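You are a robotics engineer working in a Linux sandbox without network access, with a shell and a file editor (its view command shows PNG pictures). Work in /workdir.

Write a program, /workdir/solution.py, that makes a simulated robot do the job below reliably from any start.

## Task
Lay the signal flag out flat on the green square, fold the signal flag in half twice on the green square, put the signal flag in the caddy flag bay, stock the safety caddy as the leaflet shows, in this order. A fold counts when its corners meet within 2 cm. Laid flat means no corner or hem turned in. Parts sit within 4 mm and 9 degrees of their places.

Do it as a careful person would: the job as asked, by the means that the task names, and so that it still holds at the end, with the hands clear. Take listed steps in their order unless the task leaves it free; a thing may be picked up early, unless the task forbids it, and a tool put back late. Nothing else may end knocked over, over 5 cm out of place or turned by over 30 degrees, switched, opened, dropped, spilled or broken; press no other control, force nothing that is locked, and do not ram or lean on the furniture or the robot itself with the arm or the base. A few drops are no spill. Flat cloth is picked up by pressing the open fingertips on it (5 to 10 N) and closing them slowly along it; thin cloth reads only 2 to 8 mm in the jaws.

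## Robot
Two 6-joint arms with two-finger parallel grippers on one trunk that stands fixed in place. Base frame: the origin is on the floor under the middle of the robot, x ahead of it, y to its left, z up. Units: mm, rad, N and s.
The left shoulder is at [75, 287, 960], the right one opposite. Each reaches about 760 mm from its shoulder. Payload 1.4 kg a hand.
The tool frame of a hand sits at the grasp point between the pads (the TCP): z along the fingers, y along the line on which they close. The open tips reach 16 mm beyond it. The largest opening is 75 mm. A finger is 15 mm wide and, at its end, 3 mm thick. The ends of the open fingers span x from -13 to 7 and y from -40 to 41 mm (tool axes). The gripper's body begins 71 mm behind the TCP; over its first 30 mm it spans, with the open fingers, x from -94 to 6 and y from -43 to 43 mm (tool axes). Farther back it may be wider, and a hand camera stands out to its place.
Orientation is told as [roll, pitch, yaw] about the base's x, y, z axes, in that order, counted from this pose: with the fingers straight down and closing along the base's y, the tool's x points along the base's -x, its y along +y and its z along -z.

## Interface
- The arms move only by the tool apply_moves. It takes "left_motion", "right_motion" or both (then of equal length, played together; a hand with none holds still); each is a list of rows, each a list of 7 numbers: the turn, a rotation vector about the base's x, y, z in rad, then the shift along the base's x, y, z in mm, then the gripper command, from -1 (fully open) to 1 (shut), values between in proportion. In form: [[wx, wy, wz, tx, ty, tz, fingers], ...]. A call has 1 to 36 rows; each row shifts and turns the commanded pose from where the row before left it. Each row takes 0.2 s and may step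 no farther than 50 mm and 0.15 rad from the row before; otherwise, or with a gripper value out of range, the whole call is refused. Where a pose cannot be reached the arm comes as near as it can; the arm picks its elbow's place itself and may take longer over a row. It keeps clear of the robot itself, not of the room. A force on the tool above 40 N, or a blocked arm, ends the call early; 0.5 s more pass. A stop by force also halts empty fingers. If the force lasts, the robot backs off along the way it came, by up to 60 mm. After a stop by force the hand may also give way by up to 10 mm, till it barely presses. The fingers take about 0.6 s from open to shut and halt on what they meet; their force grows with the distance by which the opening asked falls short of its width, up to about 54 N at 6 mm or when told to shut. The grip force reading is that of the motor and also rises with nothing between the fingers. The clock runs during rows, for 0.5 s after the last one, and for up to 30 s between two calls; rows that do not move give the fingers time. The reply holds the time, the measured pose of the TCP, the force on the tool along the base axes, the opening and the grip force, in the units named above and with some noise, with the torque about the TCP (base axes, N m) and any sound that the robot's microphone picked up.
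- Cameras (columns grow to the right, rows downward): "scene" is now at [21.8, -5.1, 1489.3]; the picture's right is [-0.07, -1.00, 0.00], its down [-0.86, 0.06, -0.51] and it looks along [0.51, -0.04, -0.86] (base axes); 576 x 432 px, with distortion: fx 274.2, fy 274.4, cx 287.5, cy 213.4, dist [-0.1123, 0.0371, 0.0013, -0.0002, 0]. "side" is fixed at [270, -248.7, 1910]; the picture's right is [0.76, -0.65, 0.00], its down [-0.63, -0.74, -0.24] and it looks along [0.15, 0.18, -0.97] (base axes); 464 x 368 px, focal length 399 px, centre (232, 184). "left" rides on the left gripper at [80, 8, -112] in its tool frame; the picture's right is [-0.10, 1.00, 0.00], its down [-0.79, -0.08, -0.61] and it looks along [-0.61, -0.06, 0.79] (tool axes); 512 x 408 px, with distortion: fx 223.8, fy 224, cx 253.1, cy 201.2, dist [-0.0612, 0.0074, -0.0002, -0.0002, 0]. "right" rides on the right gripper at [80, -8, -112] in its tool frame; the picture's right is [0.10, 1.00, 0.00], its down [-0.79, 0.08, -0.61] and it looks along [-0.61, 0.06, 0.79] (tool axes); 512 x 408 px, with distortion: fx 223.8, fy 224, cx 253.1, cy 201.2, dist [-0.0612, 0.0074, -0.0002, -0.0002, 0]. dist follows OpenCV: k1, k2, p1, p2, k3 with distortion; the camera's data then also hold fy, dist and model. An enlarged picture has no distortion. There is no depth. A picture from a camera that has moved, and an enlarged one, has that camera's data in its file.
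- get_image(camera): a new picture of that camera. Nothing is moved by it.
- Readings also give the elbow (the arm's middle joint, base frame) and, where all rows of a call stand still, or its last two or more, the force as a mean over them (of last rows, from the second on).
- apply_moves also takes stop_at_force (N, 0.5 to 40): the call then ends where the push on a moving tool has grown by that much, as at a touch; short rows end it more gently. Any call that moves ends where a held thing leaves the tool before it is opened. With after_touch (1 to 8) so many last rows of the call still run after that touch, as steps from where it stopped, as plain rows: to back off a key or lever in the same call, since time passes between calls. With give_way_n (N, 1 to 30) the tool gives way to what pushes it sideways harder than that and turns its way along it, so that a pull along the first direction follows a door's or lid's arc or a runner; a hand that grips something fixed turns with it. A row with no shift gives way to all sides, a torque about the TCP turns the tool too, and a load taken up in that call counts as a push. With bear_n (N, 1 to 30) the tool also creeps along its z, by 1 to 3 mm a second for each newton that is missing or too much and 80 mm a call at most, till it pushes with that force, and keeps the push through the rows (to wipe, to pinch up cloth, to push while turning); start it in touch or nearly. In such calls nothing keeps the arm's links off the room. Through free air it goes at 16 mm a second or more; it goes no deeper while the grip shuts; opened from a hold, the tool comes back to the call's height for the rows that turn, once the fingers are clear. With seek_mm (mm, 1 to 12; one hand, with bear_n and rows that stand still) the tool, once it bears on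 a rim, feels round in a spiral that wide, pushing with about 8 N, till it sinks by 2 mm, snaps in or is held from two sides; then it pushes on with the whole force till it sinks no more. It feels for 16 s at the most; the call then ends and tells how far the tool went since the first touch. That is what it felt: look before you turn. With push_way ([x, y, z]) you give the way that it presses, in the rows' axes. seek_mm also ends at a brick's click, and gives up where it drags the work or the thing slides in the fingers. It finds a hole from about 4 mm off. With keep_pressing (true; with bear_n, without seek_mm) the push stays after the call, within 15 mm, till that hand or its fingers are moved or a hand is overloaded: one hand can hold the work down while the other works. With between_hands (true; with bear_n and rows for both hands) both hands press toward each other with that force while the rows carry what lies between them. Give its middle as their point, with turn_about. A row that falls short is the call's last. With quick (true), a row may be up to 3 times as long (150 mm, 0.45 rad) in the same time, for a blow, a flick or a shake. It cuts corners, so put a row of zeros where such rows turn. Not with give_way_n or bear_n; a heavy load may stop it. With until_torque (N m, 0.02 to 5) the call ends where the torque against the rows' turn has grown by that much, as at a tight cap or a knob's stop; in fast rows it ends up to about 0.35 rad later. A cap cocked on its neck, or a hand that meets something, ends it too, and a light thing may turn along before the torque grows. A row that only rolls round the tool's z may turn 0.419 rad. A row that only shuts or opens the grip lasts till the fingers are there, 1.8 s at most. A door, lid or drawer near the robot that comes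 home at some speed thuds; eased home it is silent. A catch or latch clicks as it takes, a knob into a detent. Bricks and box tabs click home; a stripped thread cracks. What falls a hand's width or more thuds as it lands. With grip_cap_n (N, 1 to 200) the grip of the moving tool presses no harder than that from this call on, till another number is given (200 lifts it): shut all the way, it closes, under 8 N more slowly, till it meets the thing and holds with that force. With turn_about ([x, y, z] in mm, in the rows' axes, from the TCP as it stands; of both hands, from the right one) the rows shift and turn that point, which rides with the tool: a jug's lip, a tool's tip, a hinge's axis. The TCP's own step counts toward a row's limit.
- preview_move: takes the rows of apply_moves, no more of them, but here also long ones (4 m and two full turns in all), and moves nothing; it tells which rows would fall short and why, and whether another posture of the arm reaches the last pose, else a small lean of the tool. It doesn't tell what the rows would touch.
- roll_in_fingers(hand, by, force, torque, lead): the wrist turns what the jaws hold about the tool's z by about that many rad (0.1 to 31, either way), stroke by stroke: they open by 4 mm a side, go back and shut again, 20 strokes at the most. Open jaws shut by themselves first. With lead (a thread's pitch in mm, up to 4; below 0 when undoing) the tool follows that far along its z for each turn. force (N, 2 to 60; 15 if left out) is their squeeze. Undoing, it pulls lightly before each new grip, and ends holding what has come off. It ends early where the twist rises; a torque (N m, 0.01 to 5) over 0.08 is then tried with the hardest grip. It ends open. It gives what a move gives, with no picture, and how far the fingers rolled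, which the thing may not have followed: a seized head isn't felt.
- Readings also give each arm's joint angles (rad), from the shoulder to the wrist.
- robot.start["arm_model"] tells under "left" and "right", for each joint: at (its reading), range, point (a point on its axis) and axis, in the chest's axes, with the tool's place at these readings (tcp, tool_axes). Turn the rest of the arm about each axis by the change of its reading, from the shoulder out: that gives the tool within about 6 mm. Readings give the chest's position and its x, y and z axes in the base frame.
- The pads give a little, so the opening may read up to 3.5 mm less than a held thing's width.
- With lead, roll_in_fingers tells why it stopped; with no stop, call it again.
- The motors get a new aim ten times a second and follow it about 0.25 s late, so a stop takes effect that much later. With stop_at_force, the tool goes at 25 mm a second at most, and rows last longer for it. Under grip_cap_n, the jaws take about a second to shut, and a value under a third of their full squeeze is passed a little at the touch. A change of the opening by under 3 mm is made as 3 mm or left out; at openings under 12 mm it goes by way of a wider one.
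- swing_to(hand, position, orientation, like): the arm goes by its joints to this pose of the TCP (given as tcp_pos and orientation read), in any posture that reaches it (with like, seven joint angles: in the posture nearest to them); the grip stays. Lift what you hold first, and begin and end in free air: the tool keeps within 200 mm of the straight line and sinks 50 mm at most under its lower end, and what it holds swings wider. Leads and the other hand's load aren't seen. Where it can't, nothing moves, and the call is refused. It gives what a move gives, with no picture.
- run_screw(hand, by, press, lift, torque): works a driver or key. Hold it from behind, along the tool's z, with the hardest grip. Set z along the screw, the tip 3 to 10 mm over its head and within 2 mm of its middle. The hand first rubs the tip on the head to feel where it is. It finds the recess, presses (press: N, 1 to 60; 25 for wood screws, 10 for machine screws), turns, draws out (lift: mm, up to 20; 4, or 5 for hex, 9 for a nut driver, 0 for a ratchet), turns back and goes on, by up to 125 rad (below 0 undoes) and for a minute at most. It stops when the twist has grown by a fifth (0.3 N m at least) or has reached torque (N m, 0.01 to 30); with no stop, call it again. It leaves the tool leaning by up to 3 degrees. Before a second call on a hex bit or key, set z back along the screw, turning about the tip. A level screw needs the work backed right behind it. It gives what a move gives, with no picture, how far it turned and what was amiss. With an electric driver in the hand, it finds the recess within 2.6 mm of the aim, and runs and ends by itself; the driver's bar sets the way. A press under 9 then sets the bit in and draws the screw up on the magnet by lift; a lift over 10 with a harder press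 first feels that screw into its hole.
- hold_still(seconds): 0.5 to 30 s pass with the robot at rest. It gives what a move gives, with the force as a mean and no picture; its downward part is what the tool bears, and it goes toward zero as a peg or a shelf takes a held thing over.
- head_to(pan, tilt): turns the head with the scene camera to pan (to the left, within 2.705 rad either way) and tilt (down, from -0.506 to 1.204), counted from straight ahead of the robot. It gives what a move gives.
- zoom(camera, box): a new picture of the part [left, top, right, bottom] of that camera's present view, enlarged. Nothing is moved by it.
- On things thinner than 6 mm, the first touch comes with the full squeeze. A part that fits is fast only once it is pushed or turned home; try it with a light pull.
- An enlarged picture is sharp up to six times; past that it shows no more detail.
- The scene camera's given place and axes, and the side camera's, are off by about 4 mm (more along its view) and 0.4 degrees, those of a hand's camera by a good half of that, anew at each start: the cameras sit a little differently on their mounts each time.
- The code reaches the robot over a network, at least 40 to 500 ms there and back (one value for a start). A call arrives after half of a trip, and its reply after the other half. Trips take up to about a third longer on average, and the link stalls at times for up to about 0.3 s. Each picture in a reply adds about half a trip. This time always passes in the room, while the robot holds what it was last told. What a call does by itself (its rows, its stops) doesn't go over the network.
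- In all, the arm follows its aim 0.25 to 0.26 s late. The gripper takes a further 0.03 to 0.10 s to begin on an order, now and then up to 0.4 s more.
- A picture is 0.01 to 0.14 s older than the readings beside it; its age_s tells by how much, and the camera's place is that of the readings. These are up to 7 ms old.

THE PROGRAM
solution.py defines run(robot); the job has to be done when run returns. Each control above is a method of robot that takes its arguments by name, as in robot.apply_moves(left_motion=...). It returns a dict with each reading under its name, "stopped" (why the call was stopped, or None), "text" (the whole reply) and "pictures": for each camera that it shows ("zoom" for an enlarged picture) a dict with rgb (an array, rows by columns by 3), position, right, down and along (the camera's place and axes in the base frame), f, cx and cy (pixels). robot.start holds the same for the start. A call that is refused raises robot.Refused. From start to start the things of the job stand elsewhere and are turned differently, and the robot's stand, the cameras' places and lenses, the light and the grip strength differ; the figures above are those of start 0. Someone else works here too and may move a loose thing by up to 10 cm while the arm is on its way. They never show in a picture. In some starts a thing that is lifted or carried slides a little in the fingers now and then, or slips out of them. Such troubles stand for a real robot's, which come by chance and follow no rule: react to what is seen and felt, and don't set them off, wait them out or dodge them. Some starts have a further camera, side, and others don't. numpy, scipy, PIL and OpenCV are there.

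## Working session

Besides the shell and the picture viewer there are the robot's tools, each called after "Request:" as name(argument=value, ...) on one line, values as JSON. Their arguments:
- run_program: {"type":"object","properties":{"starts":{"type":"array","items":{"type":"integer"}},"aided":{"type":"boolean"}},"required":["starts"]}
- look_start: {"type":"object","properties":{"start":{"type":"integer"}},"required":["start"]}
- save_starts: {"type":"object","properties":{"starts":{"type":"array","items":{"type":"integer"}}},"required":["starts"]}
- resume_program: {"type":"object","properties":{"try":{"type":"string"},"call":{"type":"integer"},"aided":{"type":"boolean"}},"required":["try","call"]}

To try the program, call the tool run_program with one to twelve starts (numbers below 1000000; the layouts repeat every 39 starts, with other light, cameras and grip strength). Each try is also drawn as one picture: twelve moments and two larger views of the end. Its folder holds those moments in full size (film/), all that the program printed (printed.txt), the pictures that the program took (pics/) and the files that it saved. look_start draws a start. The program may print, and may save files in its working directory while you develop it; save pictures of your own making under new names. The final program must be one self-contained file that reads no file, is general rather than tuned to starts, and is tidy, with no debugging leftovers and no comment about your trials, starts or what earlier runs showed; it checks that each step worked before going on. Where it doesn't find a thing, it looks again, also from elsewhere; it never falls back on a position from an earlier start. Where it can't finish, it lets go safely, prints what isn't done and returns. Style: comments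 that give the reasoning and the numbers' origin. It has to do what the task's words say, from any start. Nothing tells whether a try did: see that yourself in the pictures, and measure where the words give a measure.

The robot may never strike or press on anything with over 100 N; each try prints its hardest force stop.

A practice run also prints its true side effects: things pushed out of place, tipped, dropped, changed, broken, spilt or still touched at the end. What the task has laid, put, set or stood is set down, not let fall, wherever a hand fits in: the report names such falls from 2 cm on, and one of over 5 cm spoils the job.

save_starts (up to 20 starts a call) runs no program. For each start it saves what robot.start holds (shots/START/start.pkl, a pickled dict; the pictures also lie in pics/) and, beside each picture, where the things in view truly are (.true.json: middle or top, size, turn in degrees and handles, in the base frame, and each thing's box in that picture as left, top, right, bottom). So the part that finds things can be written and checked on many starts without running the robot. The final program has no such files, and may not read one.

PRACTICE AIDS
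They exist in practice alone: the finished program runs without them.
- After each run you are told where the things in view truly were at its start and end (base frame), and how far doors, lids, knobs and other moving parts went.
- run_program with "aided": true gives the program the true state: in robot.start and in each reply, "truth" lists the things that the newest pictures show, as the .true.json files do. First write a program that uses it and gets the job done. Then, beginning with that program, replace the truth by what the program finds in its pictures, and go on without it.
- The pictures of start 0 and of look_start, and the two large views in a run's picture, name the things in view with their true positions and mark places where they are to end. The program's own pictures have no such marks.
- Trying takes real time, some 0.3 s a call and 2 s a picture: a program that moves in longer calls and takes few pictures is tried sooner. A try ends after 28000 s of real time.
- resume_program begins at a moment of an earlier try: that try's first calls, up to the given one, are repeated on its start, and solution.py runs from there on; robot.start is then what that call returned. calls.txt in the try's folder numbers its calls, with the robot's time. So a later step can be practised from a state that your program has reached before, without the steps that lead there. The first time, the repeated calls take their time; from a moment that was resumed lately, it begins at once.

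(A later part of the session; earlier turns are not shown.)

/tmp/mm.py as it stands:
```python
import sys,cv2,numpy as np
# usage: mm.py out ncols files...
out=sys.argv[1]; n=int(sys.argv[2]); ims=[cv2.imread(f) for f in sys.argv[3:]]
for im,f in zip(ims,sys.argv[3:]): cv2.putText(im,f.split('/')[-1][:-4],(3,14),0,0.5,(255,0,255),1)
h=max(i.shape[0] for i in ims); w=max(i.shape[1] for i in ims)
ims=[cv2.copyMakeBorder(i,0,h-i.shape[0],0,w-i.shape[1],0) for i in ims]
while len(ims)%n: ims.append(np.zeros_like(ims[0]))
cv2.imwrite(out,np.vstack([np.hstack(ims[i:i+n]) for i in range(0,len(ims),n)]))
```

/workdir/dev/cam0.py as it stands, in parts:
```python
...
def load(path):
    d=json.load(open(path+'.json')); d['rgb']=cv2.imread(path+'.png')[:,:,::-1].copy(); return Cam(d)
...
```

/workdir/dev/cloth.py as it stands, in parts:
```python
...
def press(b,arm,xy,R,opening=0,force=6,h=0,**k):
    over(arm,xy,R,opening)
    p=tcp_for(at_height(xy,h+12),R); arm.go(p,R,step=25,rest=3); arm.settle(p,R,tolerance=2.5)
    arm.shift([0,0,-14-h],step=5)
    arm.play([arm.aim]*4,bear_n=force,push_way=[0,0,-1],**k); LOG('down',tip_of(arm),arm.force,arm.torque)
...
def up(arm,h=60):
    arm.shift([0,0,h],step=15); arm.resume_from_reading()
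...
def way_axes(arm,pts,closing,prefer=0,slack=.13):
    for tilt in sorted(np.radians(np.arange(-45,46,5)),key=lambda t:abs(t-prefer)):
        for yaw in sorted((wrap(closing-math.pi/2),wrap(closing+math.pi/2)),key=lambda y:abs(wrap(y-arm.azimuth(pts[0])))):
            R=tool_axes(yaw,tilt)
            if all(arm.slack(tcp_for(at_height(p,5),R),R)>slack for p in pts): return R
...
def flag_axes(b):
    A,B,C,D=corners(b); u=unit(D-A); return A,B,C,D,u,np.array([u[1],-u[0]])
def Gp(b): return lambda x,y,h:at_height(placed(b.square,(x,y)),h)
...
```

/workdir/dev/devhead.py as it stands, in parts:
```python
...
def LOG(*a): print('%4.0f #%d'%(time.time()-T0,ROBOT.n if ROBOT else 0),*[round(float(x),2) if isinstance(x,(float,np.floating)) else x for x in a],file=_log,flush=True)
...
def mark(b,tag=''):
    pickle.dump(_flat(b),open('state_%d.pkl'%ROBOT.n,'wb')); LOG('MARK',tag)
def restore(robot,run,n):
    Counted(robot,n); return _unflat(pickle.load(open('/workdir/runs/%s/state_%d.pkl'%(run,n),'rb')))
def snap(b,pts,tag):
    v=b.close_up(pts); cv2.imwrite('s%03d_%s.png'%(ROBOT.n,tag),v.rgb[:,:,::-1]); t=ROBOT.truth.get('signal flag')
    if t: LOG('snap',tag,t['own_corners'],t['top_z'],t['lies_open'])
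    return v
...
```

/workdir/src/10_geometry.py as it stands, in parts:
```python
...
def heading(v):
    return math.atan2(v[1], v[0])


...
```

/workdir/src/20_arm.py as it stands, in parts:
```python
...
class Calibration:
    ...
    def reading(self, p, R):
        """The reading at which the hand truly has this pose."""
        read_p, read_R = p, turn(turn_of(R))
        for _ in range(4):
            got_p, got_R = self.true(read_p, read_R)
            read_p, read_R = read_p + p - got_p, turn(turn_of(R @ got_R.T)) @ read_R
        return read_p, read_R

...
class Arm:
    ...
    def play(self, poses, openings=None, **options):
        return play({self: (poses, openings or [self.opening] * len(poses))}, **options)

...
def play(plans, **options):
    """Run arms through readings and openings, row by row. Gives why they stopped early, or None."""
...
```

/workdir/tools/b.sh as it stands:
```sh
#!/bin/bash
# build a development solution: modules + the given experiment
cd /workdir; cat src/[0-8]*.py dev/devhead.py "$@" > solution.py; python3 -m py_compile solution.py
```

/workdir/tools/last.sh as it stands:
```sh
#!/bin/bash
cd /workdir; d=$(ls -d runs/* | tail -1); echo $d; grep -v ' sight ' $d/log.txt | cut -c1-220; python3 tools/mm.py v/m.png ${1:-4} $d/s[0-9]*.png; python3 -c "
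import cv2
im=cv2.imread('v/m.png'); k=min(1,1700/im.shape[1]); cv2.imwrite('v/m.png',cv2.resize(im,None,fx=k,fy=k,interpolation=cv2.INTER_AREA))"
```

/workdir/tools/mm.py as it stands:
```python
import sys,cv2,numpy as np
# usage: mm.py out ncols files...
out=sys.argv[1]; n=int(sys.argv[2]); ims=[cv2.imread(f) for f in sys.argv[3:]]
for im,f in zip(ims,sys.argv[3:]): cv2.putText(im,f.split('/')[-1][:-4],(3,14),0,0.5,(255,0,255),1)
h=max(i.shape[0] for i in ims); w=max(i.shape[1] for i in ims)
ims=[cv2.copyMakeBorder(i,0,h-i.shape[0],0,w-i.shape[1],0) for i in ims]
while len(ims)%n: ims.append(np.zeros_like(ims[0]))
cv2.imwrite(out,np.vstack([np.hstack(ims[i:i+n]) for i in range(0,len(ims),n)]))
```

```bash
cd /workdir; cat src/10_geometry.py src/30_bench.py; cat dev/e36.py
```

```text
# ---------------------------------------------------------------------------
# Geometry and cameras
# ---------------------------------------------------------------------------
def turn(vector):
    """Rotation matrix of a rotation vector."""
    return cv2.Rodrigues(np.asarray(vector, float))[0]


def turn_of(matrix):
    """Rotation vector of a rotation matrix."""
    return Rotation.from_matrix(matrix).as_rotvec()


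def unit(v):
    v = np.asarray(v, float)
    return v / (np.linalg.norm(v, axis=-1, keepdims=True) + 1e-12)


def length(v):
    return float(np.linalg.norm(v))


def wrap(angle, period=2 * math.pi):
    return (angle + period / 2) % period - period / 2


def heading(v):
    return math.atan2(v[1], v[0])


def toward(angle):
    return np.array([math.cos(angle), math.sin(angle)])


def at_height(xy, height):
    """The 3D point(s) at this height over the bench."""
    xy = np.asarray(xy, float)[..., :2]
    return np.concatenate([xy, np.full(xy.shape[:-1] + (1,), TABLE + height)], -1)


def placed(pose, xy):
    """Where points of a thing lie whose pose on the bench is (x, y, yaw)."""
    c, s = math.cos(pose[2]), math.sin(pose[2])
    return np.asarray(xy, float) @ np.array([[c, s], [-s, c]]) + pose[:2]


def local(pose, xy):
    """The inverse of placed()."""
    c, s = math.cos(pose[2]), math.sin(pose[2])
    return (np.asarray(xy, float)[..., :2] - pose[:2]) @ np.array([[c, -s], [s, c]])


def box_corners(size, margin=0.0):
    """Corners of a rectangle, anticlockwise from the far left one."""
    return np.array([[1, 1], [-1, 1], [-1, -1], [1, -1]]) * (np.array(size) / 2 + margin)


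WOOD, ORANGE, GREEN, DARK, RED, YELLOW, PALE, BLUE = range(1, 9)


def colour_classes(rgb):
    """Class of each pixel. Hue (degrees) keeps the things apart in any light:
    red 1-8, orange 17-23, wood 30-41, yellow 44-56, green 84-146, blue about 218."""
    smooth = cv2.GaussianBlur(rgb, (0, 0), 0.9).astype(np.float32) / 255
    hue, sat, val = cv2.split(cv2.cvtColor(smooth, cv2.COLOR_RGB2HSV))
    hue = np.where(hue > 330, hue - 360, hue)
    classes = np.zeros(hue.shape, np.uint8)
    classes[(sat < 0.32) & (val < 0.42)] = DARK
    classes[val < 0.13] = DARK
    classes[(sat < 0.3) & (val >= 0.42)] = PALE
    lit = val > 0.18
    classes[lit & (hue > 26) & (hue < 46) & (sat >= 0.32) & (sat < 0.7)] = WOOD
    classes[lit & (hue > 12) & (hue <= 26) & (sat > 0.55)] = ORANGE
    classes[lit & (hue <= 12) & (sat > 0.5)] = RED
    classes[lit & (hue > 36) & (hue < 64) & (sat > np.interp(hue, [40, 46], [0.7, 0.52]))] = YELLOW
    classes[(val > 0.22) & (hue > 68) & (hue < 175) & (sat > 0.12) & (classes != PALE)] = GREEN
    classes[(hue > 68) & (hue < 175) & (sat > 0.12) & (val >= 0.42) & (val < 0.78)] = GREEN
    classes[lit & (hue > 200) & (hue < 245) & (sat > 0.35)] = BLUE
    return classes


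def sample(image, uv, smooth=True):
    """Values of an image at pixel positions of any shape; 0 outside it."""
    flat = np.clip(uv, -1e4, 1e4).reshape(-1, 2).astype(np.float32)
    count = len(flat)
    flat = np.vstack([flat, np.zeros((-count % 256 + 256, 2), np.float32)])  # remap wants a 2D block
    out = cv2.remap(image, flat.reshape(-1, 256, 2), None,
                    cv2.INTER_LINEAR if smooth else cv2.INTER_NEAREST)
    return out.reshape(len(flat), -1)[:count].reshape(uv.shape[:-1] + image.shape[2:])


class View:
    """A picture with its camera: place p and axes R (columns right, down, along)."""

    def __init__(self, picture):
        self.rgb = np.ascontiguousarray(picture["rgb"])
        self.p = np.array(picture["position"], float)
        axes = np.array([picture["right"], picture["down"], picture["along"]], float).T
        self.R = Rotation.from_matrix(axes).as_matrix()
        self.f = np.array([picture["f"], picture.get("fy", picture["f"])], float)
        self.centre = np.array([picture["cx"], picture["cy"]], float)
        self.dist = np.array(picture.get("dist", np.zeros(5)), float)
        self.size = np.array(self.rgb.shape[1::-1])
        self.classes = colour_classes(self.rgb)
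        self.smooth = cv2.GaussianBlur(self.rgb.astype(np.float32), (0, 0), 0.7)

    def at(self, p, R):
        """The same picture, taken to be from another pose."""
        view = copy.copy(self)
        view.p, view.R = p, R
        return view

    def nudged(self, step):
        """The same picture, its camera turned by step[:3] and shifted by step[3:6]."""
        return self.at(self.p + step[3:6], turn(step[:3]) @ self.R)

    def project(self, points):
        q = (np.asarray(points, float) - self.p) @ self.R
        # Points far off the axis are kept out there: the lens model folds them back.
        depth = np.maximum(q[..., 2], 0.5 * np.hypot(q[..., 0], q[..., 1]) + 1e-6)
        x, y = q[..., 0] / depth, q[..., 1] / depth
        k1, k2, p1, p2, k3 = self.dist
        r = x * x + y * y
        bent = np.stack([x * k + 2 * p1 * x * y + p2 * (r + 2 * x * x),
                         y * k + p1 * (r + 2 * y * y) + 2 * p2 * x * y], -1)
        return bent * self.f + self.centre

    def inside(self, uv, border=0):
        return np.all((uv >= border) & (uv <= self.size - 1 - border), -1)

    def hide(self, polygon):
        """Take a polygon (pixels) out of all measurements."""
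        cv2.fillPoly(self.classes, [np.round(np.clip(polygon, -1e4, 1e4)).astype(np.int32)], 0)


class Plan:
    """A picture redrawn as a map of the level plane at some height; rows run along x."""

    def __init__(self, view, low, high, height, step):
        self.low, self.step = np.array(low, float), step
        self.xy = np.stack(np.meshgrid(np.arange(low[0], high[0], step),
                                       np.arange(low[1], high[1], step), indexing="ij"), -1)
        uv = view.project(at_height(self.xy, height))
        self.rgb = sample(view.smooth, uv)
        self.classes = sample(view.classes, uv, smooth=False)

    def mask(self, *classes):
        return np.isin(self.classes, classes)

    def best_match(self, layers, yaws, reach):
        """The pose (x, y, yaw) and score at which a pattern fits best.
        Each layer is a mask with a function that weighs the pattern's own points."""
        ticks = np.arange(-round(reach / self.step), round(reach / self.step) + 1) * self.step
        grid = np.stack(np.meshgrid(ticks, ticks, indexing="ij"), -1)
        best = (None, -np.inf)
        for yaw in yaws:
            own = local(np.array([0, 0, yaw]), grid)
            score = sum(cv2.filter2D(mask.astype(np.float32), -1, weigh(own).astype(np.float32),
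                                     borderType=cv2.BORDER_CONSTANT) for mask, weigh in layers)
            cell = np.unravel_index(score.argmax(), score.shape)
            if score[cell] * self.step ** 2 > best[1]:
                best = (np.array([*self.xy[cell], yaw]), score[cell] * self.step ** 2)
        return best


def within(own, size, margin=0.0, middle=(0.0, 0.0)):
    """Which points lie in a rectangle."""
    return np.all(np.abs(own - middle) <= np.array(size) / 2 + margin, -1)


# ---------------------------------------------------------------------------
# Fitting outlines to pictures
# ---------------------------------------------------------------------------
class Outline:
    """Points on edges. Each has the edge's direction, the way out of the thing, and
    the colour classes to be met inside and outside (as bit sets)."""

    def __init__(self, points, along, out, inner, outer):
        self.points = np.asarray(points, float)
        self.along, self.out = (np.broadcast_to(v, self.points.shape) for v in (along, out))
        self.inner, self.outer = (
            np.full(len(points), sum(1 << c for c in classes)) for classes in (inner, outer))

    def __add__(self, other):
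        both = copy.copy(self)
        for name, value in vars(self).items():
            setattr(both, name, np.concatenate([value, getattr(other, name)]))
        return both

    def __radd__(self, zero):
        return self


def straight_edge(a, b, inner, outer, count=56):
    """A level edge from a to b with the thing on its left."""
    share = (np.arange(1, count) / count)[:, None]
    along = unit(b - a)
    return Outline(a + share * (b - a), along, np.cross(along, UP), inner, outer)


def square_outline(pose):
    corners = at_height(placed(pose, box_corners(SQUARE)), 0)
    return sum(straight_edge(corners[i - 1], corners[i], [GREEN], [WOOD]) for i in range(4))


def caddy_outline(pose, eye):
    """The rims of the holes, and the caddy's outline as it shows from the eye."""
    angles = np.arange(32) * math.pi / 16
    out = np.c_[np.cos(angles), np.sin(angles), 0 * angles]
    edges = [Outline(at_height(placed(pose, hole[:2]), FOAM) + hole[2] * out, np.cross(UP, out),
                     out, [DARK, ORANGE], [DARK]) for hole in HOLES.values()]
    corners = placed(pose, box_corners(CADDY))
    for i in range(4):
        a, b = corners[i - 1], corners[i]
        # A wall that faces the eye ends at its foot, any other at its rim.
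        faces_eye = np.dot([b[1] - a[1], a[0] - b[0]], eye[:2] - a) > 0
        height = 0 if faces_eye else RIM
        edges.append(straight_edge(at_height(a, height), at_height(b, height), [ORANGE], [WOOD, GREEN]))
    return sum(edges)


def find_edges(view, outline, reach):
    """Look up to reach pixels across each outline point for the edge that it stands for.
    Gives which were found, where (pixels), and the edges' outward normals."""
    uv = view.project(outline.points)
    along = unit(view.project(outline.points + 0.5 * outline.along) - uv)
    normal = np.c_[along[:, 1], -along[:, 0]]
    outward = view.project(outline.points + 0.5 * outline.out) - uv
    normal *= np.where((normal * outward).sum(1) < 0, -1, 1)[:, None]
    offsets = np.arange(-reach - 4, reach + 4.01, 0.5)
    probes = uv[:, None] + normal[:, None] * offsets[:, None]
    profile = sum(sample(view.smooth, probes + k * along[:, None]) for k in (-1.5, 0, 1.5)) / 3
    slope = 2 * np.linalg.norm(ndimage.gaussian_filter1d(profile, 1.5, axis=1, order=1), axis=2)
    bits = 1 << sample(view.classes, probes, smooth=False).astype(int)
    # The colours are read 3 px (6 probes) to either side, clear of the blur.
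    right_colours = ((np.roll(bits, 6, 1) & outline.inner[:, None] > 0)
                     & (np.roll(bits, -6, 1) & outline.outer[:, None] > 0))
    peak = (slope > np.roll(slope, 1, 1)) & (slope >= np.roll(slope, -1, 1)) & (slope > 3.5)
    # Grain makes slopes of up to about 3 levels a pixel; from 12 on an edge is beyond doubt.
    merit = np.where(peak & right_colours & (np.abs(offsets) <= reach),
                     np.minimum(slope, 12) * np.exp(-(offsets / reach) ** 2), 0)
    best = np.clip(merit.argmax(1), 1, len(offsets) - 2)
    a, b, c = (slope[np.arange(len(uv)), best + k] for k in (-1, 0, 1))
    offset = offsets[best] + np.clip(0.25 * (a - c) / np.minimum(a - 2 * b + c, -1e-6), -0.5, 0.5)
    spot = uv + normal * offset[:, None]
    return (merit.max(1) > 0) & view.inside(spot, 4), spot, normal


class Fit:
    """Fits numbers x so that outlines meet the edges in their pictures.
    scene(x) gives a list of (view, outline); spread tells how far from start x may be."""

    PIXEL_NOISE = 0.6   # three times the scatter, as neighbouring points err alike

    def __init__(self, scene, start, spread, reaches=(12, 8, 5, 3, 2)):
        start, spread = np.array(start, float), np.array(spread, float)
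        self.x = start
        for reach in reaches:
            edges = [find_edges(view, outline, reach) for view, outline in scene(self.x)]

            def misses(x):
                return np.concatenate([
                    ((view.project(outline.points[found]) - spot[found]) * normal[found]).sum(1)
                    for (view, outline), (found, spot, normal) in zip(scene(x), edges)])

            for _ in range(3):   # Gauss-Newton; Cauchy weights shut out false edges
                self.miss = misses(self.x)
                slopes = np.array([(misses(self.x + step) - self.miss) * 1e3
                                   for step in np.diag(spread) * 1e-3]).reshape(len(start), -1).T
                weight = 1 / (1 + (self.miss / (0.25 * reach)) ** 2) / self.PIXEL_NOISE ** 2
                firmness = slopes.T @ (slopes * weight[:, None])
                pull = slopes.T @ (weight * self.miss) + (self.x - start) / spread
                self.x = self.x - spread * np.linalg.solve(firmness + np.eye(len(start)), pull)
        self.information = firmness / np.outer(spread, spread)
        self.doubt = spread * np.sqrt(np.diag(np.linalg.inv(firmness + np.eye(len(start)))))
        self.found = np.concatenate([found for found, _, _ in edges])
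        self.agreeing = int((np.abs(self.miss) < 1.0).sum())


# ---------------------------------------------------------------------------
# The bench as the cameras show it
# ---------------------------------------------------------------------------
# What the gripper hides from its own camera at any opening, as (right, down) over depth.
GRIPPER_IN_VIEW = np.array([[-0.36, -0.2], [0.36, -0.2], [0.95, 0.35], [0.95, 1.2], [-0.95, 1.2], [-0.95, 0.35]])


class Bench:
    """Knows where the green square and the caddy are, and takes calibrated pictures."""

    def __init__(self, robot):
        self.robot = robot
        self.left, self.right = Arm(robot, "left"), Arm(robot, "right")
        self.head_error = np.zeros(6)
        self.square = self.caddy = self.head = None

    def park(self, arm):
        """Lift a hand and take it to the side, out of the head camera's view of the bench."""
        side = 1 if arm.side == "left" else -1
        p, R = arm.aimed
        spot = np.array([150.0, side * 600.0, TABLE + 240])
        lifted = np.array([p[0], p[1], max(p[2], TABLE + 200)])
        # An arc round the arm's base keeps it clear of its own shoulder.
        base = ARM_BASE[arm.side][:2]
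        start, end = arm.azimuth(p), arm.azimuth(spot)
        way = [(lifted, R)]
        for share in (0.4, 0.7, 1.0):
            azimuth = start + share * (end - start)
            out = (1 - share) * length(p[:2] - base) + share * length(spot[:2] - base)
            xy = at_height(base + out * toward(azimuth), 240)
            way.append((xy, tool_axes(azimuth, 0.25 + max(0, out - 400) / 450)))
        arm.follow(way, step=48)

    def overview(self):
        self.head = View(self.robot.get_image(camera="scene")["pictures"]["scene"])
        return self.head.nudged(self.head_error)

    def enlarge(self, camera, wide, points):
        """An enlarged picture of the part of a camera's wide view that holds the points."""
        uv = wide.project(np.reshape(points, (-1, 3)))
        half = np.minimum(np.maximum(np.ptp(uv, axis=0) / 2 + 4, 24), wide.size / 2)
        middle = np.clip((uv.min(0) + uv.max(0)) / 2, half, wide.size - half)
        box = [int(v) for v in (*(middle - half), *(middle + half))]
        return View(self.robot.zoom(camera=camera, box=box)["pictures"]["zoom"])

    def close_up(self, points):
        """An enlarged picture of these points from the head, its pose corrected."""
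        return self.enlarge("scene", self.head.nudged(self.head_error), points).nudged(self.head_error)

    @staticmethod
    def spot_square(view):
        plan = Plan(view, (100, -800), (900, 800), 0, 5.0)
        green, wood = plan.mask(GREEN), plan.mask(WOOD)
        pose, score = plan.best_match(
            [(green, lambda own: 2.0 * within(own, SQUARE) - within(own, SQUARE, 40)),
             (wood, lambda own: -1.0 * within(own, SQUARE))], np.radians(np.arange(-88, 92, 2)), 330)
        # The flag hides up to three quarters of it.
        return pose if score > 0.12 * np.prod(SQUARE) else None

    @staticmethod
    def spot_caddy(view):
        plan = Plan(view, (100, -800), (900, 800), FOAM, 5.0)
        foam_size, foam_middle = (122, 224), (95, 0)

        def rim(own):
            return within(own, CADDY, 2) & ~within(own, foam_size, 0, foam_middle)

        pose, score = plan.best_match(
            [(plan.mask(ORANGE), lambda own: 1.0 * rim(own)),
             (plan.mask(DARK), lambda own: 1.0 * within(own, foam_size, 0, foam_middle)),
             (plan.mask(WOOD, GREEN), lambda own: -1.0 * within(own, CADDY))],
            np.radians(np.arange(-180, 180, 3)), 210)
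        return pose if score > 0.3 * np.prod(CADDY) else None

    def survey(self):
        """Find square and caddy. Their known sizes on the level bench also show how the head
        camera sits on its mount (off by about 4 mm and 0.4 degrees)."""
        for pan, tilt in ((-0.12, 1.0), (0.25, 0.95), (-0.45, 0.95), (0.0, 0.75)):
            self.robot.head_to(pan=pan, tilt=tilt)
            self.left.rest()
            wide = self.overview()
            square, caddy = self.spot_square(wide), self.spot_caddy(wide)
            if square is None or caddy is None:
                continue
            of_square = self.close_up(at_height(placed(square, box_corners(SQUARE, 25)), 0))
            of_caddy = self.close_up(at_height(placed(caddy, box_corners(CADDY, 30)), 20))

            def scene(x):
                return [(of_square.nudged(x), square_outline(x[6:9])),
                        (of_caddy.nudged(x), caddy_outline(x[9:], wide.p))]

            fit = Fit(scene, np.r_[np.zeros(6), square, caddy],
                      np.r_[[0.007] * 3, [4.0] * 3, [30, 30, 0.1] * 2], reaches=(20, 14, 9, 5, 3, 2))
            if fit.agreeing > 300:
                self.head_error, self.square, self.caddy = fit.x[:6], fit.x[6:9], fit.x[9:]
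                return
        raise Failed("the green square and the caddy were not found")

    def hand_view(self, arm, points=None):
        """A picture from a hand, enlarged if points are given, posed by the calibration.
        Also gives the hand's reading at that moment."""
        if points is None:
            view = View(self.robot.get_image(camera=arm.side)["pictures"][arm.side])
        else:
            wide = arm.lens.at(*arm.camera_pose(*arm.pose))
            view = self.enlarge(arm.side, wide, points)
        read = arm.hand_pose(view)
        return view.at(*arm.camera_pose(*arm.calibration.true(*read))), read

    def rough_turn(self, view):
        """Before any calibration a hand is off by up to 7 degrees. Try turns of its camera
        until the colours on and round square and caddy fall into place."""
        grid = np.stack(np.meshgrid(np.arange(-240, 241, 12.0), np.arange(-240, 241, 12.0)), -1).reshape(-1, 2)
        patches = [(self.caddy, within(grid, BAY, -4, BAY_MIDDLE), FOAM, ORANGE),
                   (self.caddy, within(grid, (110, 215), 0, (95, 0)), FOAM, DARK),
                   (self.caddy, within(grid, (20, 234), 0, (180, 0)), RIM, WOOD),
                   (self.square, within(grid, SQUARE, -4) & ~within(grid, SQUARE, -30), 0, GREEN),
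                   (self.square, within(grid, SQUARE, 30) & ~within(grid, SQUARE, 4), 0, WOOD)]
        points = np.vstack([at_height(placed(pose, grid[part]), height) for pose, part, height, _ in patches])
        wanted = np.concatenate([np.full(part.sum(), colour) for _, part, _, colour in patches])

        def score(twist):
            seen = sample(view.classes, view.nudged(np.r_[twist, 0, 0, 0]).project(points), smooth=False)
            return (seen == wanted).sum() - 3 * ((seen != wanted) & np.isin(seen, (WOOD, ORANGE, GREEN))).sum()

        best = np.zeros(3)
        for spacing in np.radians([2.0, 0.7]):
            ticks = spacing * np.arange(-4, 5)
            best = max(best + np.stack(np.meshgrid(ticks, ticks, ticks), -1).reshape(-1, 3), key=score)
        return view.nudged(np.r_[best, 0, 0, 0])

    def sight(self, arm, rough=False):
        """Measure a hand's true pose against square and caddy and teach its calibration."""
        view, read = self.hand_view(arm)
        view.hide(GRIPPER_IN_VIEW * view.f + view.centre)
        if rough:
            view = self.rough_turn(view)
        outline = square_outline(self.square) + caddy_outline(self.caddy, view.p)
        tcp = arm.hand_pose(view)[0]

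        def posed(x):
            return view.at(tcp + turn(x[:3]) @ (view.p - tcp) + x[3:], turn(x[:3]) @ view.R)

        spread = np.r_[[0.04] * 3, [15.0] * 3] * (1 if rough else 0.4)
        fit = Fit(lambda x: [(posed(x), outline)], np.zeros(6), spread,
                  reaches=(14, 10, 7, 5, 3, 2) if rough else (8, 5, 3, 2))
        good = fit.agreeing > max(120 if rough else 50, 0.75 * fit.found.sum())
        LOG("sight", arm.side, tcp, fit.agreeing, fit.found.sum(), np.degrees(fit.x[:3]), fit.x[3:], fit.doubt[3:])
        if good:
            arm.calibration.learn(read, arm.hand_pose(posed(fit.x)), fit.information)
        return good

    def least_tilt(self, arm, p, spin=0.0, slack=0.12):
        """The most upright tool axes with which an arm reaches a point."""
        for tilt in np.radians(np.arange(0, 61, 5)):
            R = tool_axes(arm.azimuth(p), tilt, spin)
            if arm.slack(p, R) > slack:
                break
        return R

    def calibrate(self, arm, stations):
        """Sight the bench from stations (xy, height, spin) until the arm knows its errors."""
        for xy, height, spin in stations:
            p = at_height(xy, height)
            arm.go(p, self.least_tilt(arm, p, spin), step=48, rest=4)
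            self.sight(arm, rough=len(arm.calibration.sightings) < 3)
        if len(arm.calibration.sightings) < 3:
            raise Failed(f"the {arm.side} hand's camera could not make out the bench")


def run(robot):
    b=restore(robot,'009_start0',38); L,R=b.left,b.right; snap_sq(b,'start'); G=Gp(b)
    C,e1,e2=flap_axes(b); a=C+110*e1-14*e2
    R0=way_axes(L,[a],heading(e1)); press(b,L,a,R0,75,4); snap_hand(b,L,'down')
    for k,(by,ang,step) in enumerate((((0,40),0,3),((0,40),0,10),((-40,0),0,3),((40,0),0,3),((0,0),30,3),((0,0),30,3))):
        a=a+by; R0=turn([0,0,math.radians(ang)])@R0
        glide(b,L,[(a,R0)],force=4,step=step); snap_sq(b,'k%d'%k)
    up(L); aside(b,L); snap_sq(b,'end'); mark(b)
```

View /workdir/start0/pics/000_scene.png

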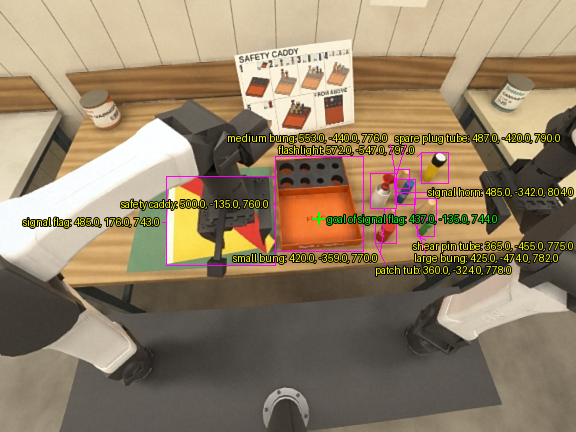

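```bash
cd /workdir; ls runs/042 runs/012* runs/032* | head -80; cat shots/0/pics/*scene.true.json | python3 -c "
import json,sys
d=json.load(sys.stdin)
for t in (d if isinstance(d,list) else d['things']):
    if 'flag' in t['name']: print(t)"
```

```text
runs/012_start0:
calls.txt
film
film.png
log.txt
pics
printed.txt
s039_start.png
s045_down.png
s047_shut.png
s049_up.png
s055_down.png
s057_shut.png
s059_up.png
s060_held.png
s062_a.png
s064_hang.png
s066_half.png
s068_laid.png
s070_open.png
s073_end.png
solution.py
state_60.pkl
state_64.pkl
state_68.pkl
state_73.pkl
trace.txt

runs/032_start0:
calls.txt
film
film.png
log.txt
pics
printed.txt
s039_start.png
s047_one.png
s055_held.png
s057_a.png
s059_hang.png
s061_half.png
s063_laid.png
s067_end.png
solution.py
state_55.pkl
state_59.pkl
state_63.pkl
state_67.pkl
trace.txt
{'name': 'signal flag', 'centre': [485.0, 176.0, 743.0], 'corners': [[355.0, 7.0, 756.0], [647.0, 133.0, 755.0], [629.0, 351.0, 740.0], [326.0, 320.0, 740.0]], 'top_z': 769.0, 'own_corners': [[326.0, 320.0, 740.0], [334.0, 25.0, 740.0], [550.0, 239.0, 741.0], [629.0, 351.0, 740.0]], 'lies_open': 0.74, 'box': [166, 176, 275, 265]}
{'name': 'caddy flag bay', 'top': [437.0, -135.0, 744.0], 'size': [224.0, 184.0], 'yaw': -90.0}ls: cannot access 'runs/042': No such file or directory
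```

```bash
cd /workdir; python3 tools/mm.py v/m.png 3 runs/012_start0/s039_start.png runs/012_start0/s064_hang.png runs/012_start0/s066_half.png runs/012_start0/s068_laid.png runs/012_start0/s073_end.png runs/032_start0/s059_hang.png; python3 -c "
import cv2
im=cv2.imread('v/m.png'); print(im.shape)"; tail -n 32 runs/012_start0/solution.py; grep -v sight runs/012_start0/log.txt | cut -c1-200
```

```text
(870, 1728, 3)
    p=tcp_for(at_height(xy,h+12),R); arm.go(p,R,step=25,rest=3); arm.settle(p,R,tolerance=2)
    arm.shift([0,0,-14-h],step=5)
    arm.play([arm.aim]*4,bear_n=force,push_way=[0,0,-1]); LOG('down',tip_of(arm),arm.force,arm.torque)
    if pics: snap_tips(b,arm,'down')
    ks=list(np.linspace(0,1,rows+1)[1:])+[1,1]; p0,R0=arm.aim
    arm.play([(p0+k*np.r_[slide,0],R0) for k in ks],[opening*(1-k) for k in ks],bear_n=force,push_way=[0,0,-1]); LOG('shut',tip_of(arm),arm.force,arm.gap)
    if pics: snap_tips(b,arm,'shut')
    s=arm.shift([0,0,up],step=6,rest=2); arm.resume_from_reading(); LOG('up',tip_of(arm),arm.force,arm.gap,s)
    if pics: snap_tips(b,arm,'up')
    return arm.gap>.5
def both(b,lp,rp,RL,RR,step=25,**k):
    s=follow({b.left:[(tcp_for(p,RL),RL) for p in lp],b.right:[(tcp_for(p,RR),RR) for p in rp]},step=step,**k)
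    LOG('both',b.left.tip,b.right.tip,b.left.gap,b.right.gap,b.left.force,b.right.force,s)
def corners(b): return world(b,ROBOT.truth['signal flag']['own_corners'])
def snap_tips(b,arm,tag):
    v=b.enlarge(arm.side,arm.lens.at(*arm.camera_pose(*arm.pose)),arm.pose[0]+np.array([[-25,-48,-15],[-25,48,-15],[25,0,25]])@(arm.pose[1]@FINGERS_DOWN).T); cv2.imwrite('s%03d_%s.png'%(ROBOT.n,tag),v.rgb[:,:,::-1])
def run(robot):
    b=restore(robot,'009_start0',38); L,R=b.left,b.right; snap_sq(b,'start')
    A,B,C,D=corners(b); u=unit(D-A); v=np.array([u[1],-u[0]])
    pa=A+16*u+42*v; pb=B+13*u
    RL=level_axes(L,pa,heading(v)); RR=level_axes(R,pb,heading(v))
    if not pinch(b,R,pb,RR,opening=44): return
    if not pinch(b,L,pa,RL,opening=60): return
    snap_sq(b,'held'); mark(b)
    G=lambda x,y,h:at_height(placed(b.square,(x,y)),h)
    w=145
    both(b,[G(-100,w-15,120)],[G(-100,-w+10,120)],RL,RR); snap_sq(b,'a')
    both(b,[G(0,w,250),G(140,w,335)],[G(0,-w,250),G(140,-w,335)],RL,RR,rest=5); snap(b,[G(-200,250,0),G(200,-250,400),G(200,250,400),G(-200,-250,0)],'hang'); mark(b)
    both(b,[G(130,w,270),G(0,w,150)],[G(130,-w,270),G(0,-w,150)],RL,RR,step=20); snap_sq(b,'half')
    both(b,[G(-100,w,40),G(-140,w,8)],[G(-100,-w,40),G(-140,-w,8)],RL,RR,step=15,rest=2); snap_sq(b,'laid'); mark(b)
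    play({a:([a.aim]*5,[15,30,45,60,60]) for a in (L,R)}); snap_sq(b,'open')
    b.park(L); b.park(R); snap_sq(b,'end'); mark(b)
   1 #39 snap start [[326.0, 320.0, 740.0], [334.0, 25.0, 740.0], [550.0, 239.0, 741.0], [629.0, 351.0, 740.0]] 769.0 0.74
  14 #44 down [341.83  27.11 737.86] [ 0.2  -0.96  5.87] [ 0.09 -0.04  0.01]
  27 #46 shut [341.21  31.29 738.29] [0.3  0.43 7.46] 1.3
  33 #48 up [341.53  29.   755.61] [ 0.54  0.05 -1.19] 1.3 None
  52 #54 down [340.5  280.84 736.2 ] [-0.16  1.37  9.  ] [-0.26 -0.13  0.05]
  81 #56 shut [338.9  279.84 736.51] [0.02 0.19 7.25] 1.8
  92 #58 up [339.78 280.33 756.52] [ 0.3  -0.32 -1.35] 1.8 None
  94 #60 snap held [[326.0, 279.0, 757.0], [342.0, 24.0, 764.0], [510.0, 251.0, 741.0], [614.0, 356.0, 740.0]] 776.0 0.64
  95 #60 MARK 
 103 #61 both [380.9  343.31 860.63] [382.54  83.51 864.27] 1.8 1.3 [-1.6  0.7 -0.9] [-2.7 -3.8 -0.6] None
 105 #62 snap a [[366.0, 340.0, 861.0], [381.0, 74.0, 872.0], [509.0, 289.0, 773.0], [612.0, 368.0, 740.0]] 879.0 0.45
 122 #63 both [ 616.5   361.51 1074.17] [ 615.35   74.55 1077.99] 1.8 1.3 [ 1.76 -0.6   0.4 ] [-3.63 -0.83 -1.33] None
 123 #64 snap hang [[605.0, 355.0, 1054.0], [611.0, 67.0, 1075.0], [668.0, 52.0, 848.0], [642.0, 411.0, 861.0]] 1098.0 0.13
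 123 #64 MARK 
 137 #65 both [482.59 358.55 895.48] [484.06  75.35 895.42] 1.8 1.3 [-1.4 -0.9  1.2] [-3.2 -2.8 -0.9] None
 139 #66 snap half [[440.0, 350.0, 873.0], [479.0, 65.0, 899.0], [633.0, 43.0, 740.0], [622.0, 405.0, 740.0]] 903.0 0.47
 152 #67 both [335.07 357.82 749.94] [339.05  71.73 748.09] 1.8 1.3 [ 1.8  -0.77 -1.29] [ 2.6   3.36 -0.9 ] None
 153 #68 snap laid [[322.0, 355.0, 751.0], [339.0, 66.0, 754.0], [600.0, 37.0, 740.0], [579.0, 412.0, 740.0]] 772.0 0.77
 153 #68 MARK 
 158 #70 snap open [[322.0, 364.0, 740.0], [332.0, 74.0, 746.0], [599.0, 37.0, 740.0], [580.0, 413.0, 740.0]] 774.0 0.78
 164 #73 snap end [[322.0, 364.0, 740.0], [332.0, 74.0, 746.0], [599.0, 37.0, 740.0], [580.0, 413.0, 740.0]] 774.0 0.78
 164 #73 MARK 
```

View /workdir/v/m.png

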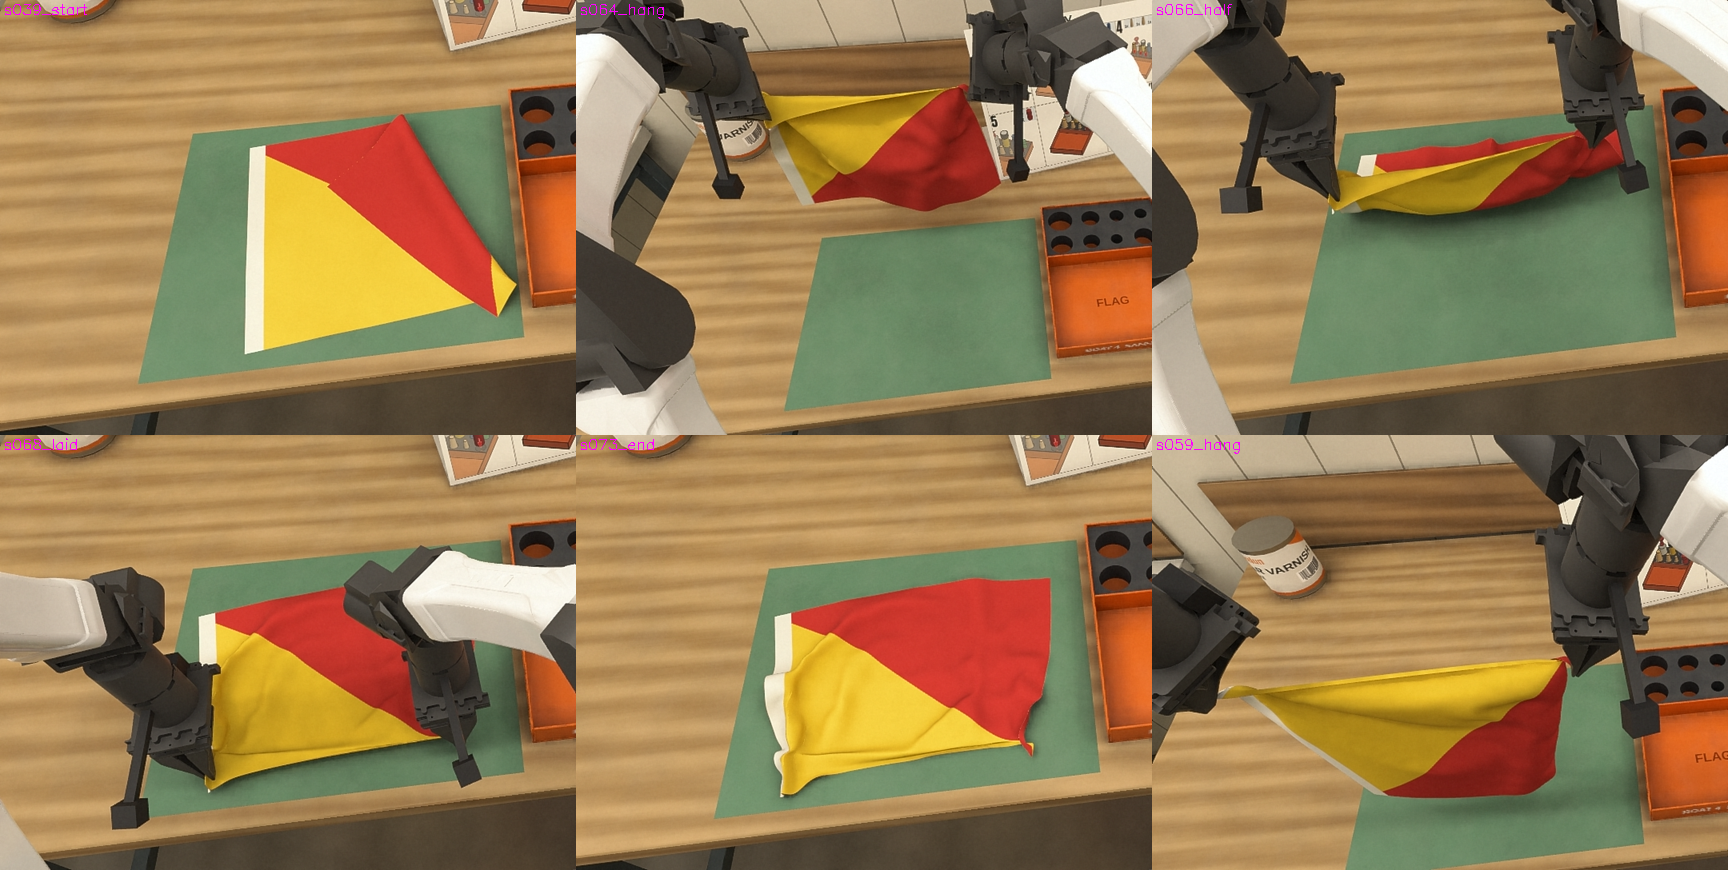

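```bash
cd /workdir; cat > dev/e37.py <<'E'
def run(robot):
    b=restore(robot,'009_start0',38); L,R=b.left,b.right; G=Gp(b)
    wide=lambda tag: snap(b,[G(-190,560,0),G(190,-230,0),G(190,560,0),G(-190,-230,0)],tag)
    A,B,C,D,u,v=flag_axes(b); a=(A+D)/2+20*v; e=a+[0,300]
    R0=way_axes(L,[a,e],heading(u),slack=.16); press(b,L,a,R0,75,6); wide('down'); mark(b)
    p0,Rr=L.aimed; t0=L.tip
    poses=[L.calibration.reading(p0+[0,y,-3],Rr) for y in (145,290,290,290)]
    s=L.play(poses,quick=True); LOG('quick',L.tip,L.force,s); wide('pulled')
    up(L); wide('end'); mark(b)
E
tools/b.sh dev/cloth.py dev/e37.py
```

```text
(no output)
```

Request:
resume_program(try="009_start0", call=38, aided=true)

```text
start 0: the program crashed; ended at 70 s after 0 calls; force stops 0; side effects: none; picture: runs/043_start0/film.png
truly, at the start (base frame, mm): signal flag middle [485.0, 176.0, 743.0], its own corners [[326.0, 320.0, 740.0], [334.0, 25.0, 740.0], [550.0, 239.0, 741.0], [629.0, 351.0, 740.0]], 74% lying open; green square top [485.0, 215.0, 740.0], turned -90.0 degrees; caddy flag bay top [437.0, -135.0, 744.0], turned -90.0 degrees; signal horn middle [485.0, -342.0, 804.0], turned 43.0 degrees; flashlight middle [572.0, -547.0, 797.0], turned 57.0 degrees; spare plug tube middle [487.0, -420.0, 790.0], turned -137.0 degrees; shear pin tube middle [365.0, -455.0, 775.0], turned -53.0 degrees; large bung middle [425.0, -474.0, 782.0], turned 18.0 degrees; medium bung middle [553.0, -440.0, 776.0], turned -125.0 degrees; small bung middle [420.0, -359.0, 770.0], turned -109.0 degrees; patch tub middle [360.0, -324.0, 778.0], turned -177.0 degrees; safety caddy middle [500.0, -135.0, 760.0], turned -90.0 degrees
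truly, at the end (base frame, mm): signal flag middle [485.0, 176.0, 743.0], its own corners [[326.0, 320.0, 740.0], [334.0, 25.0, 740.0], [550.0, 239.0, 741.0], [629.0, 351.0, 740.0]], 74% lying open; green square top [485.0, 215.0, 740.0], turned -90.0 degrees; caddy flag bay top [437.0, -135.0, 744.0], turned -90.0 degrees; signal horn middle [485.0, -342.0, 804.0], turned 43.0 degrees; flashlight middle [572.0, -547.0, 797.0], turned 57.0 degrees; spare plug tube middle [487.0, -420.0, 790.0], turned -137.0 degrees; shear pin tube middle [365.0, -455.0, 775.0], turned -53.0 degrees; large bung middle [425.0, -474.0, 782.0], turned 18.0 degrees; medium bung middle [553.0, -440.0, 776.0], turned -125.0 degrees; small bung middle [420.0, -359.0, 770.0], turned -109.0 degrees; patch tub middle [360.0, -324.0, 778.0], turned -177.0 degrees
Traceback (most recent call last):
  File "solution.py", line 1000, in run
    A,B,C,D,u,v=flag_axes(b); a=(A+D)/2+20*v; e=a+[0,300]
                ~~~~~~~~~^^^
  File "solution.py", line 939, in flag_axes
    A,B,C,D=corners(b); u=unit(D-A); return A,B,C,D,u,np.array([u[1],-u[0]])
            ~~~~~~~^^^
  File "solution.py", line 863, in corners
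    def corners(b): return world(b,ROBOT.truth['signal flag']['own_corners'])
                                   ~~~~~~~~~~~^^^^^^^^^^^^^^^
KeyError: 'signal flag'
```

```bash
cd /workdir; tools/last.sh 3
```

```text
runs/043_start0[ WARN:0@0.005] global loadsave.cpp:275 findDecoder imread_('runs/043_start0/s[0-9]*.png'): can't open/read file: check file path/integrity
Traceback (most recent call last):
  File "/workdir/tools/mm.py", line 5, in <module>
    h=max(i.shape[0] for i in ims); w=max(i.shape[1] for i in ims)
  File "/workdir/tools/mm.py", line 5, in <genexpr>
    h=max(i.shape[0] for i in ims); w=max(i.shape[1] for i in ims)
          ^^^^^^^
AttributeError: 'NoneType' object has no attribute 'shape'
```

View /workdir/v/m.png

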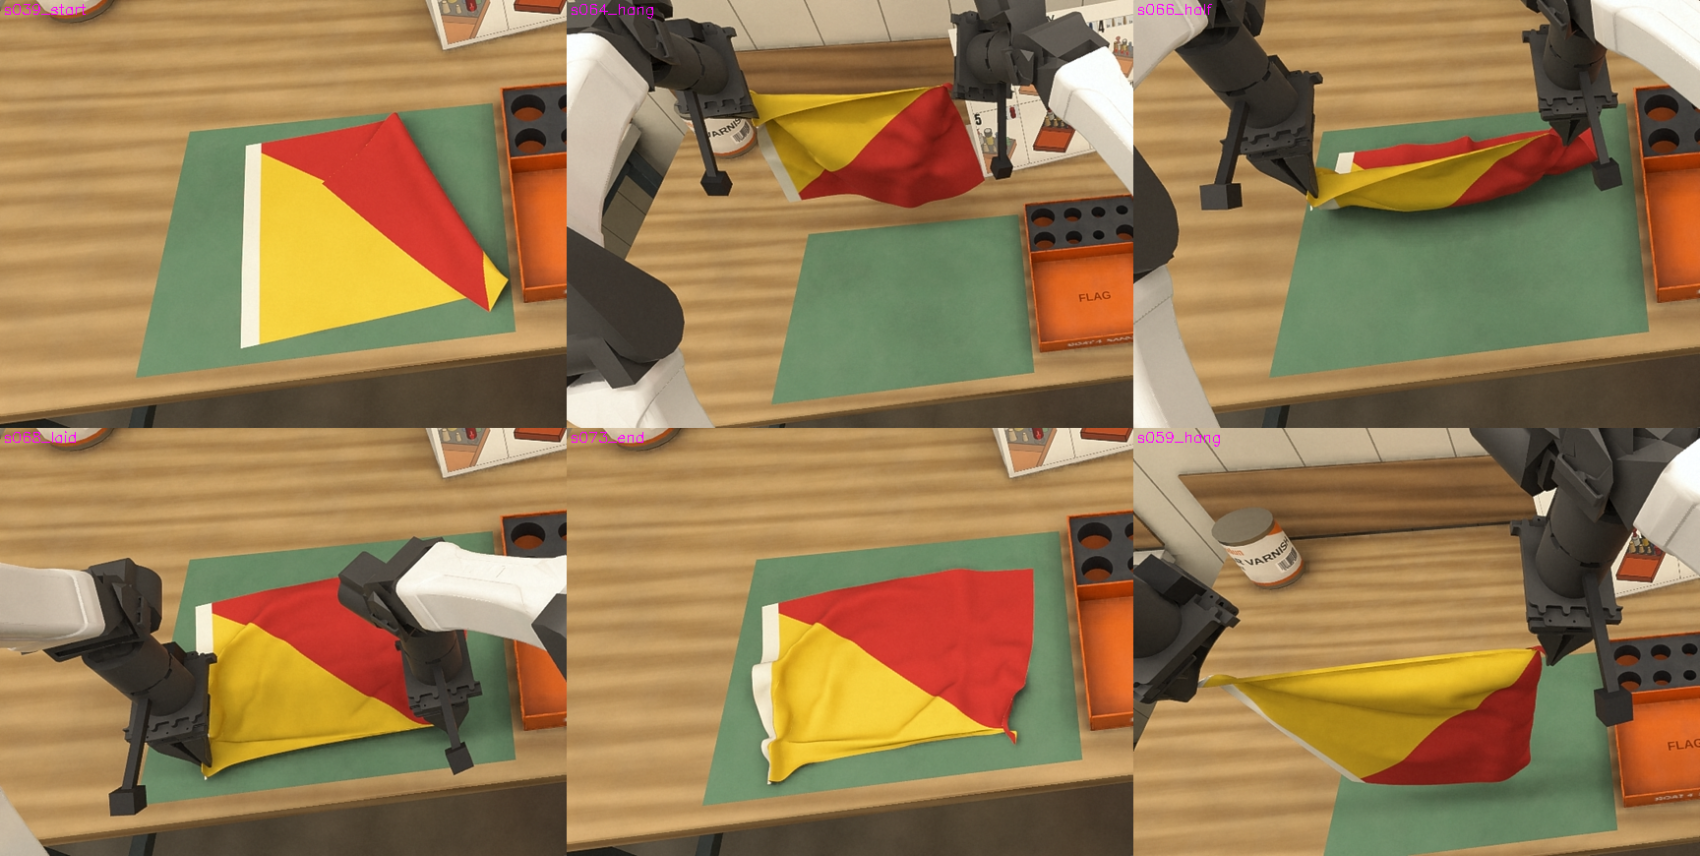

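```bash
cd /workdir; sed -i "s/    A,B,C,D,u,v=flag_axes(b); a=(A+D)/    wide('start'); A,B,C,D,u,v=flag_axes(b); a=(A+D)/" dev/e37.py; sed -i 's/; python3 tools\/mm.py/; python3 -c "import cv2,numpy; cv2.imwrite(\x27v\/m.png\x27,numpy.zeros((8,8,3)))"; python3 tools\/mm.py/' tools/last.sh; tools/b.sh dev/cloth.py dev/e37.py
```

```text
(no output)
```

Request:
resume_program(try="009_start0", call=38, aided=true)

```text
start 0: the program ran to its end; ended at 86 s after 10 calls; force stops 0; side effects: none; picture: runs/044_start0/film.png
truly, at the start (base frame, mm): signal flag middle [485.0, 176.0, 743.0], its own corners [[326.0, 320.0, 740.0], [334.0, 25.0, 740.0], [550.0, 239.0, 741.0], [629.0, 351.0, 740.0]], 74% lying open; green square top [485.0, 215.0, 740.0], turned -90.0 degrees; caddy flag bay top [437.0, -135.0, 744.0], turned -90.0 degrees; signal horn middle [485.0, -342.0, 804.0], turned 43.0 degrees; flashlight middle [572.0, -547.0, 797.0], turned 57.0 degrees; spare plug tube middle [487.0, -420.0, 790.0], turned -137.0 degrees; shear pin tube middle [365.0, -455.0, 775.0], turned -53.0 degrees; large bung middle [425.0, -474.0, 782.0], turned 18.0 degrees; medium bung middle [553.0, -440.0, 776.0], turned -125.0 degrees; small bung middle [420.0, -359.0, 770.0], turned -109.0 degrees; patch tub middle [360.0, -324.0, 778.0], turned -177.0 degrees; safety caddy middle [500.0, -135.0, 760.0], turned -90.0 degrees
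truly, at the end (base frame, mm): signal flag middle [456.0, 427.0, 745.0], its own corners [[361.0, 550.0, 747.0], [370.0, 254.0, 758.0], [489.0, 479.0, 746.0], [572.0, 471.0, 740.0]], 38% lying open; green square top [485.0, 215.0, 740.0], turned -90.0 degrees; caddy flag bay top [437.0, -135.0, 744.0], turned -90.0 degrees; signal horn middle [485.0, -342.0, 804.0], turned 43.0 degrees; flashlight middle [572.0, -547.0, 797.0], turned 57.0 degrees; spare plug tube middle [487.0, -420.0, 790.0], turned -137.0 degrees; shear pin tube middle [365.0, -455.0, 775.0], turned -53.0 degrees; large bung middle [425.0, -474.0, 782.0], turned 18.0 degrees; medium bung middle [553.0, -440.0, 776.0], turned -125.0 degrees; small bung middle [420.0, -359.0, 770.0], turned -109.0 degrees; patch tub middle [360.0, -324.0, 778.0], turned -177.0 degrees
```

```bash
cd /workdir; tools/last.sh 4
```

```text
runs/044_start0
   1 #39 snap start [[326.0, 320.0, 740.0], [334.0, 25.0, 740.0], [550.0, 239.0, 741.0], [629.0, 351.0, 740.0]] 769.0 0.74
  14 #43 down [470.14 321.64 736.02] [-2.34 -0.29  4.88] [-0.09  0.2   0.09]
  16 #44 snap down [[325.0, 324.0, 740.0], [333.0, 28.0, 740.0], [549.0, 243.0, 741.0], [628.0, 354.0, 740.0]] 768.0 0.73
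  16 #44 MARK 
  28 #45 quick [463.78 606.67 733.93] [-1.89 -2.58  8.82] None
  31 #46 snap pulled [[360.0, 548.0, 748.0], [374.0, 250.0, 761.0], [489.0, 479.0, 746.0], [571.0, 471.0, 740.0]] 778.0 0.38
  40 #48 snap end [[361.0, 550.0, 747.0], [370.0, 254.0, 758.0], [489.0, 479.0, 746.0], [572.0, 471.0, 740.0]] 778.0 0.38
  40 #48 MARK [ WARN:0@0.007] global loadsave.cpp:1063 imwrite_ Unsupported depth image for selected encoder is fallbacked to CV_8U.
```

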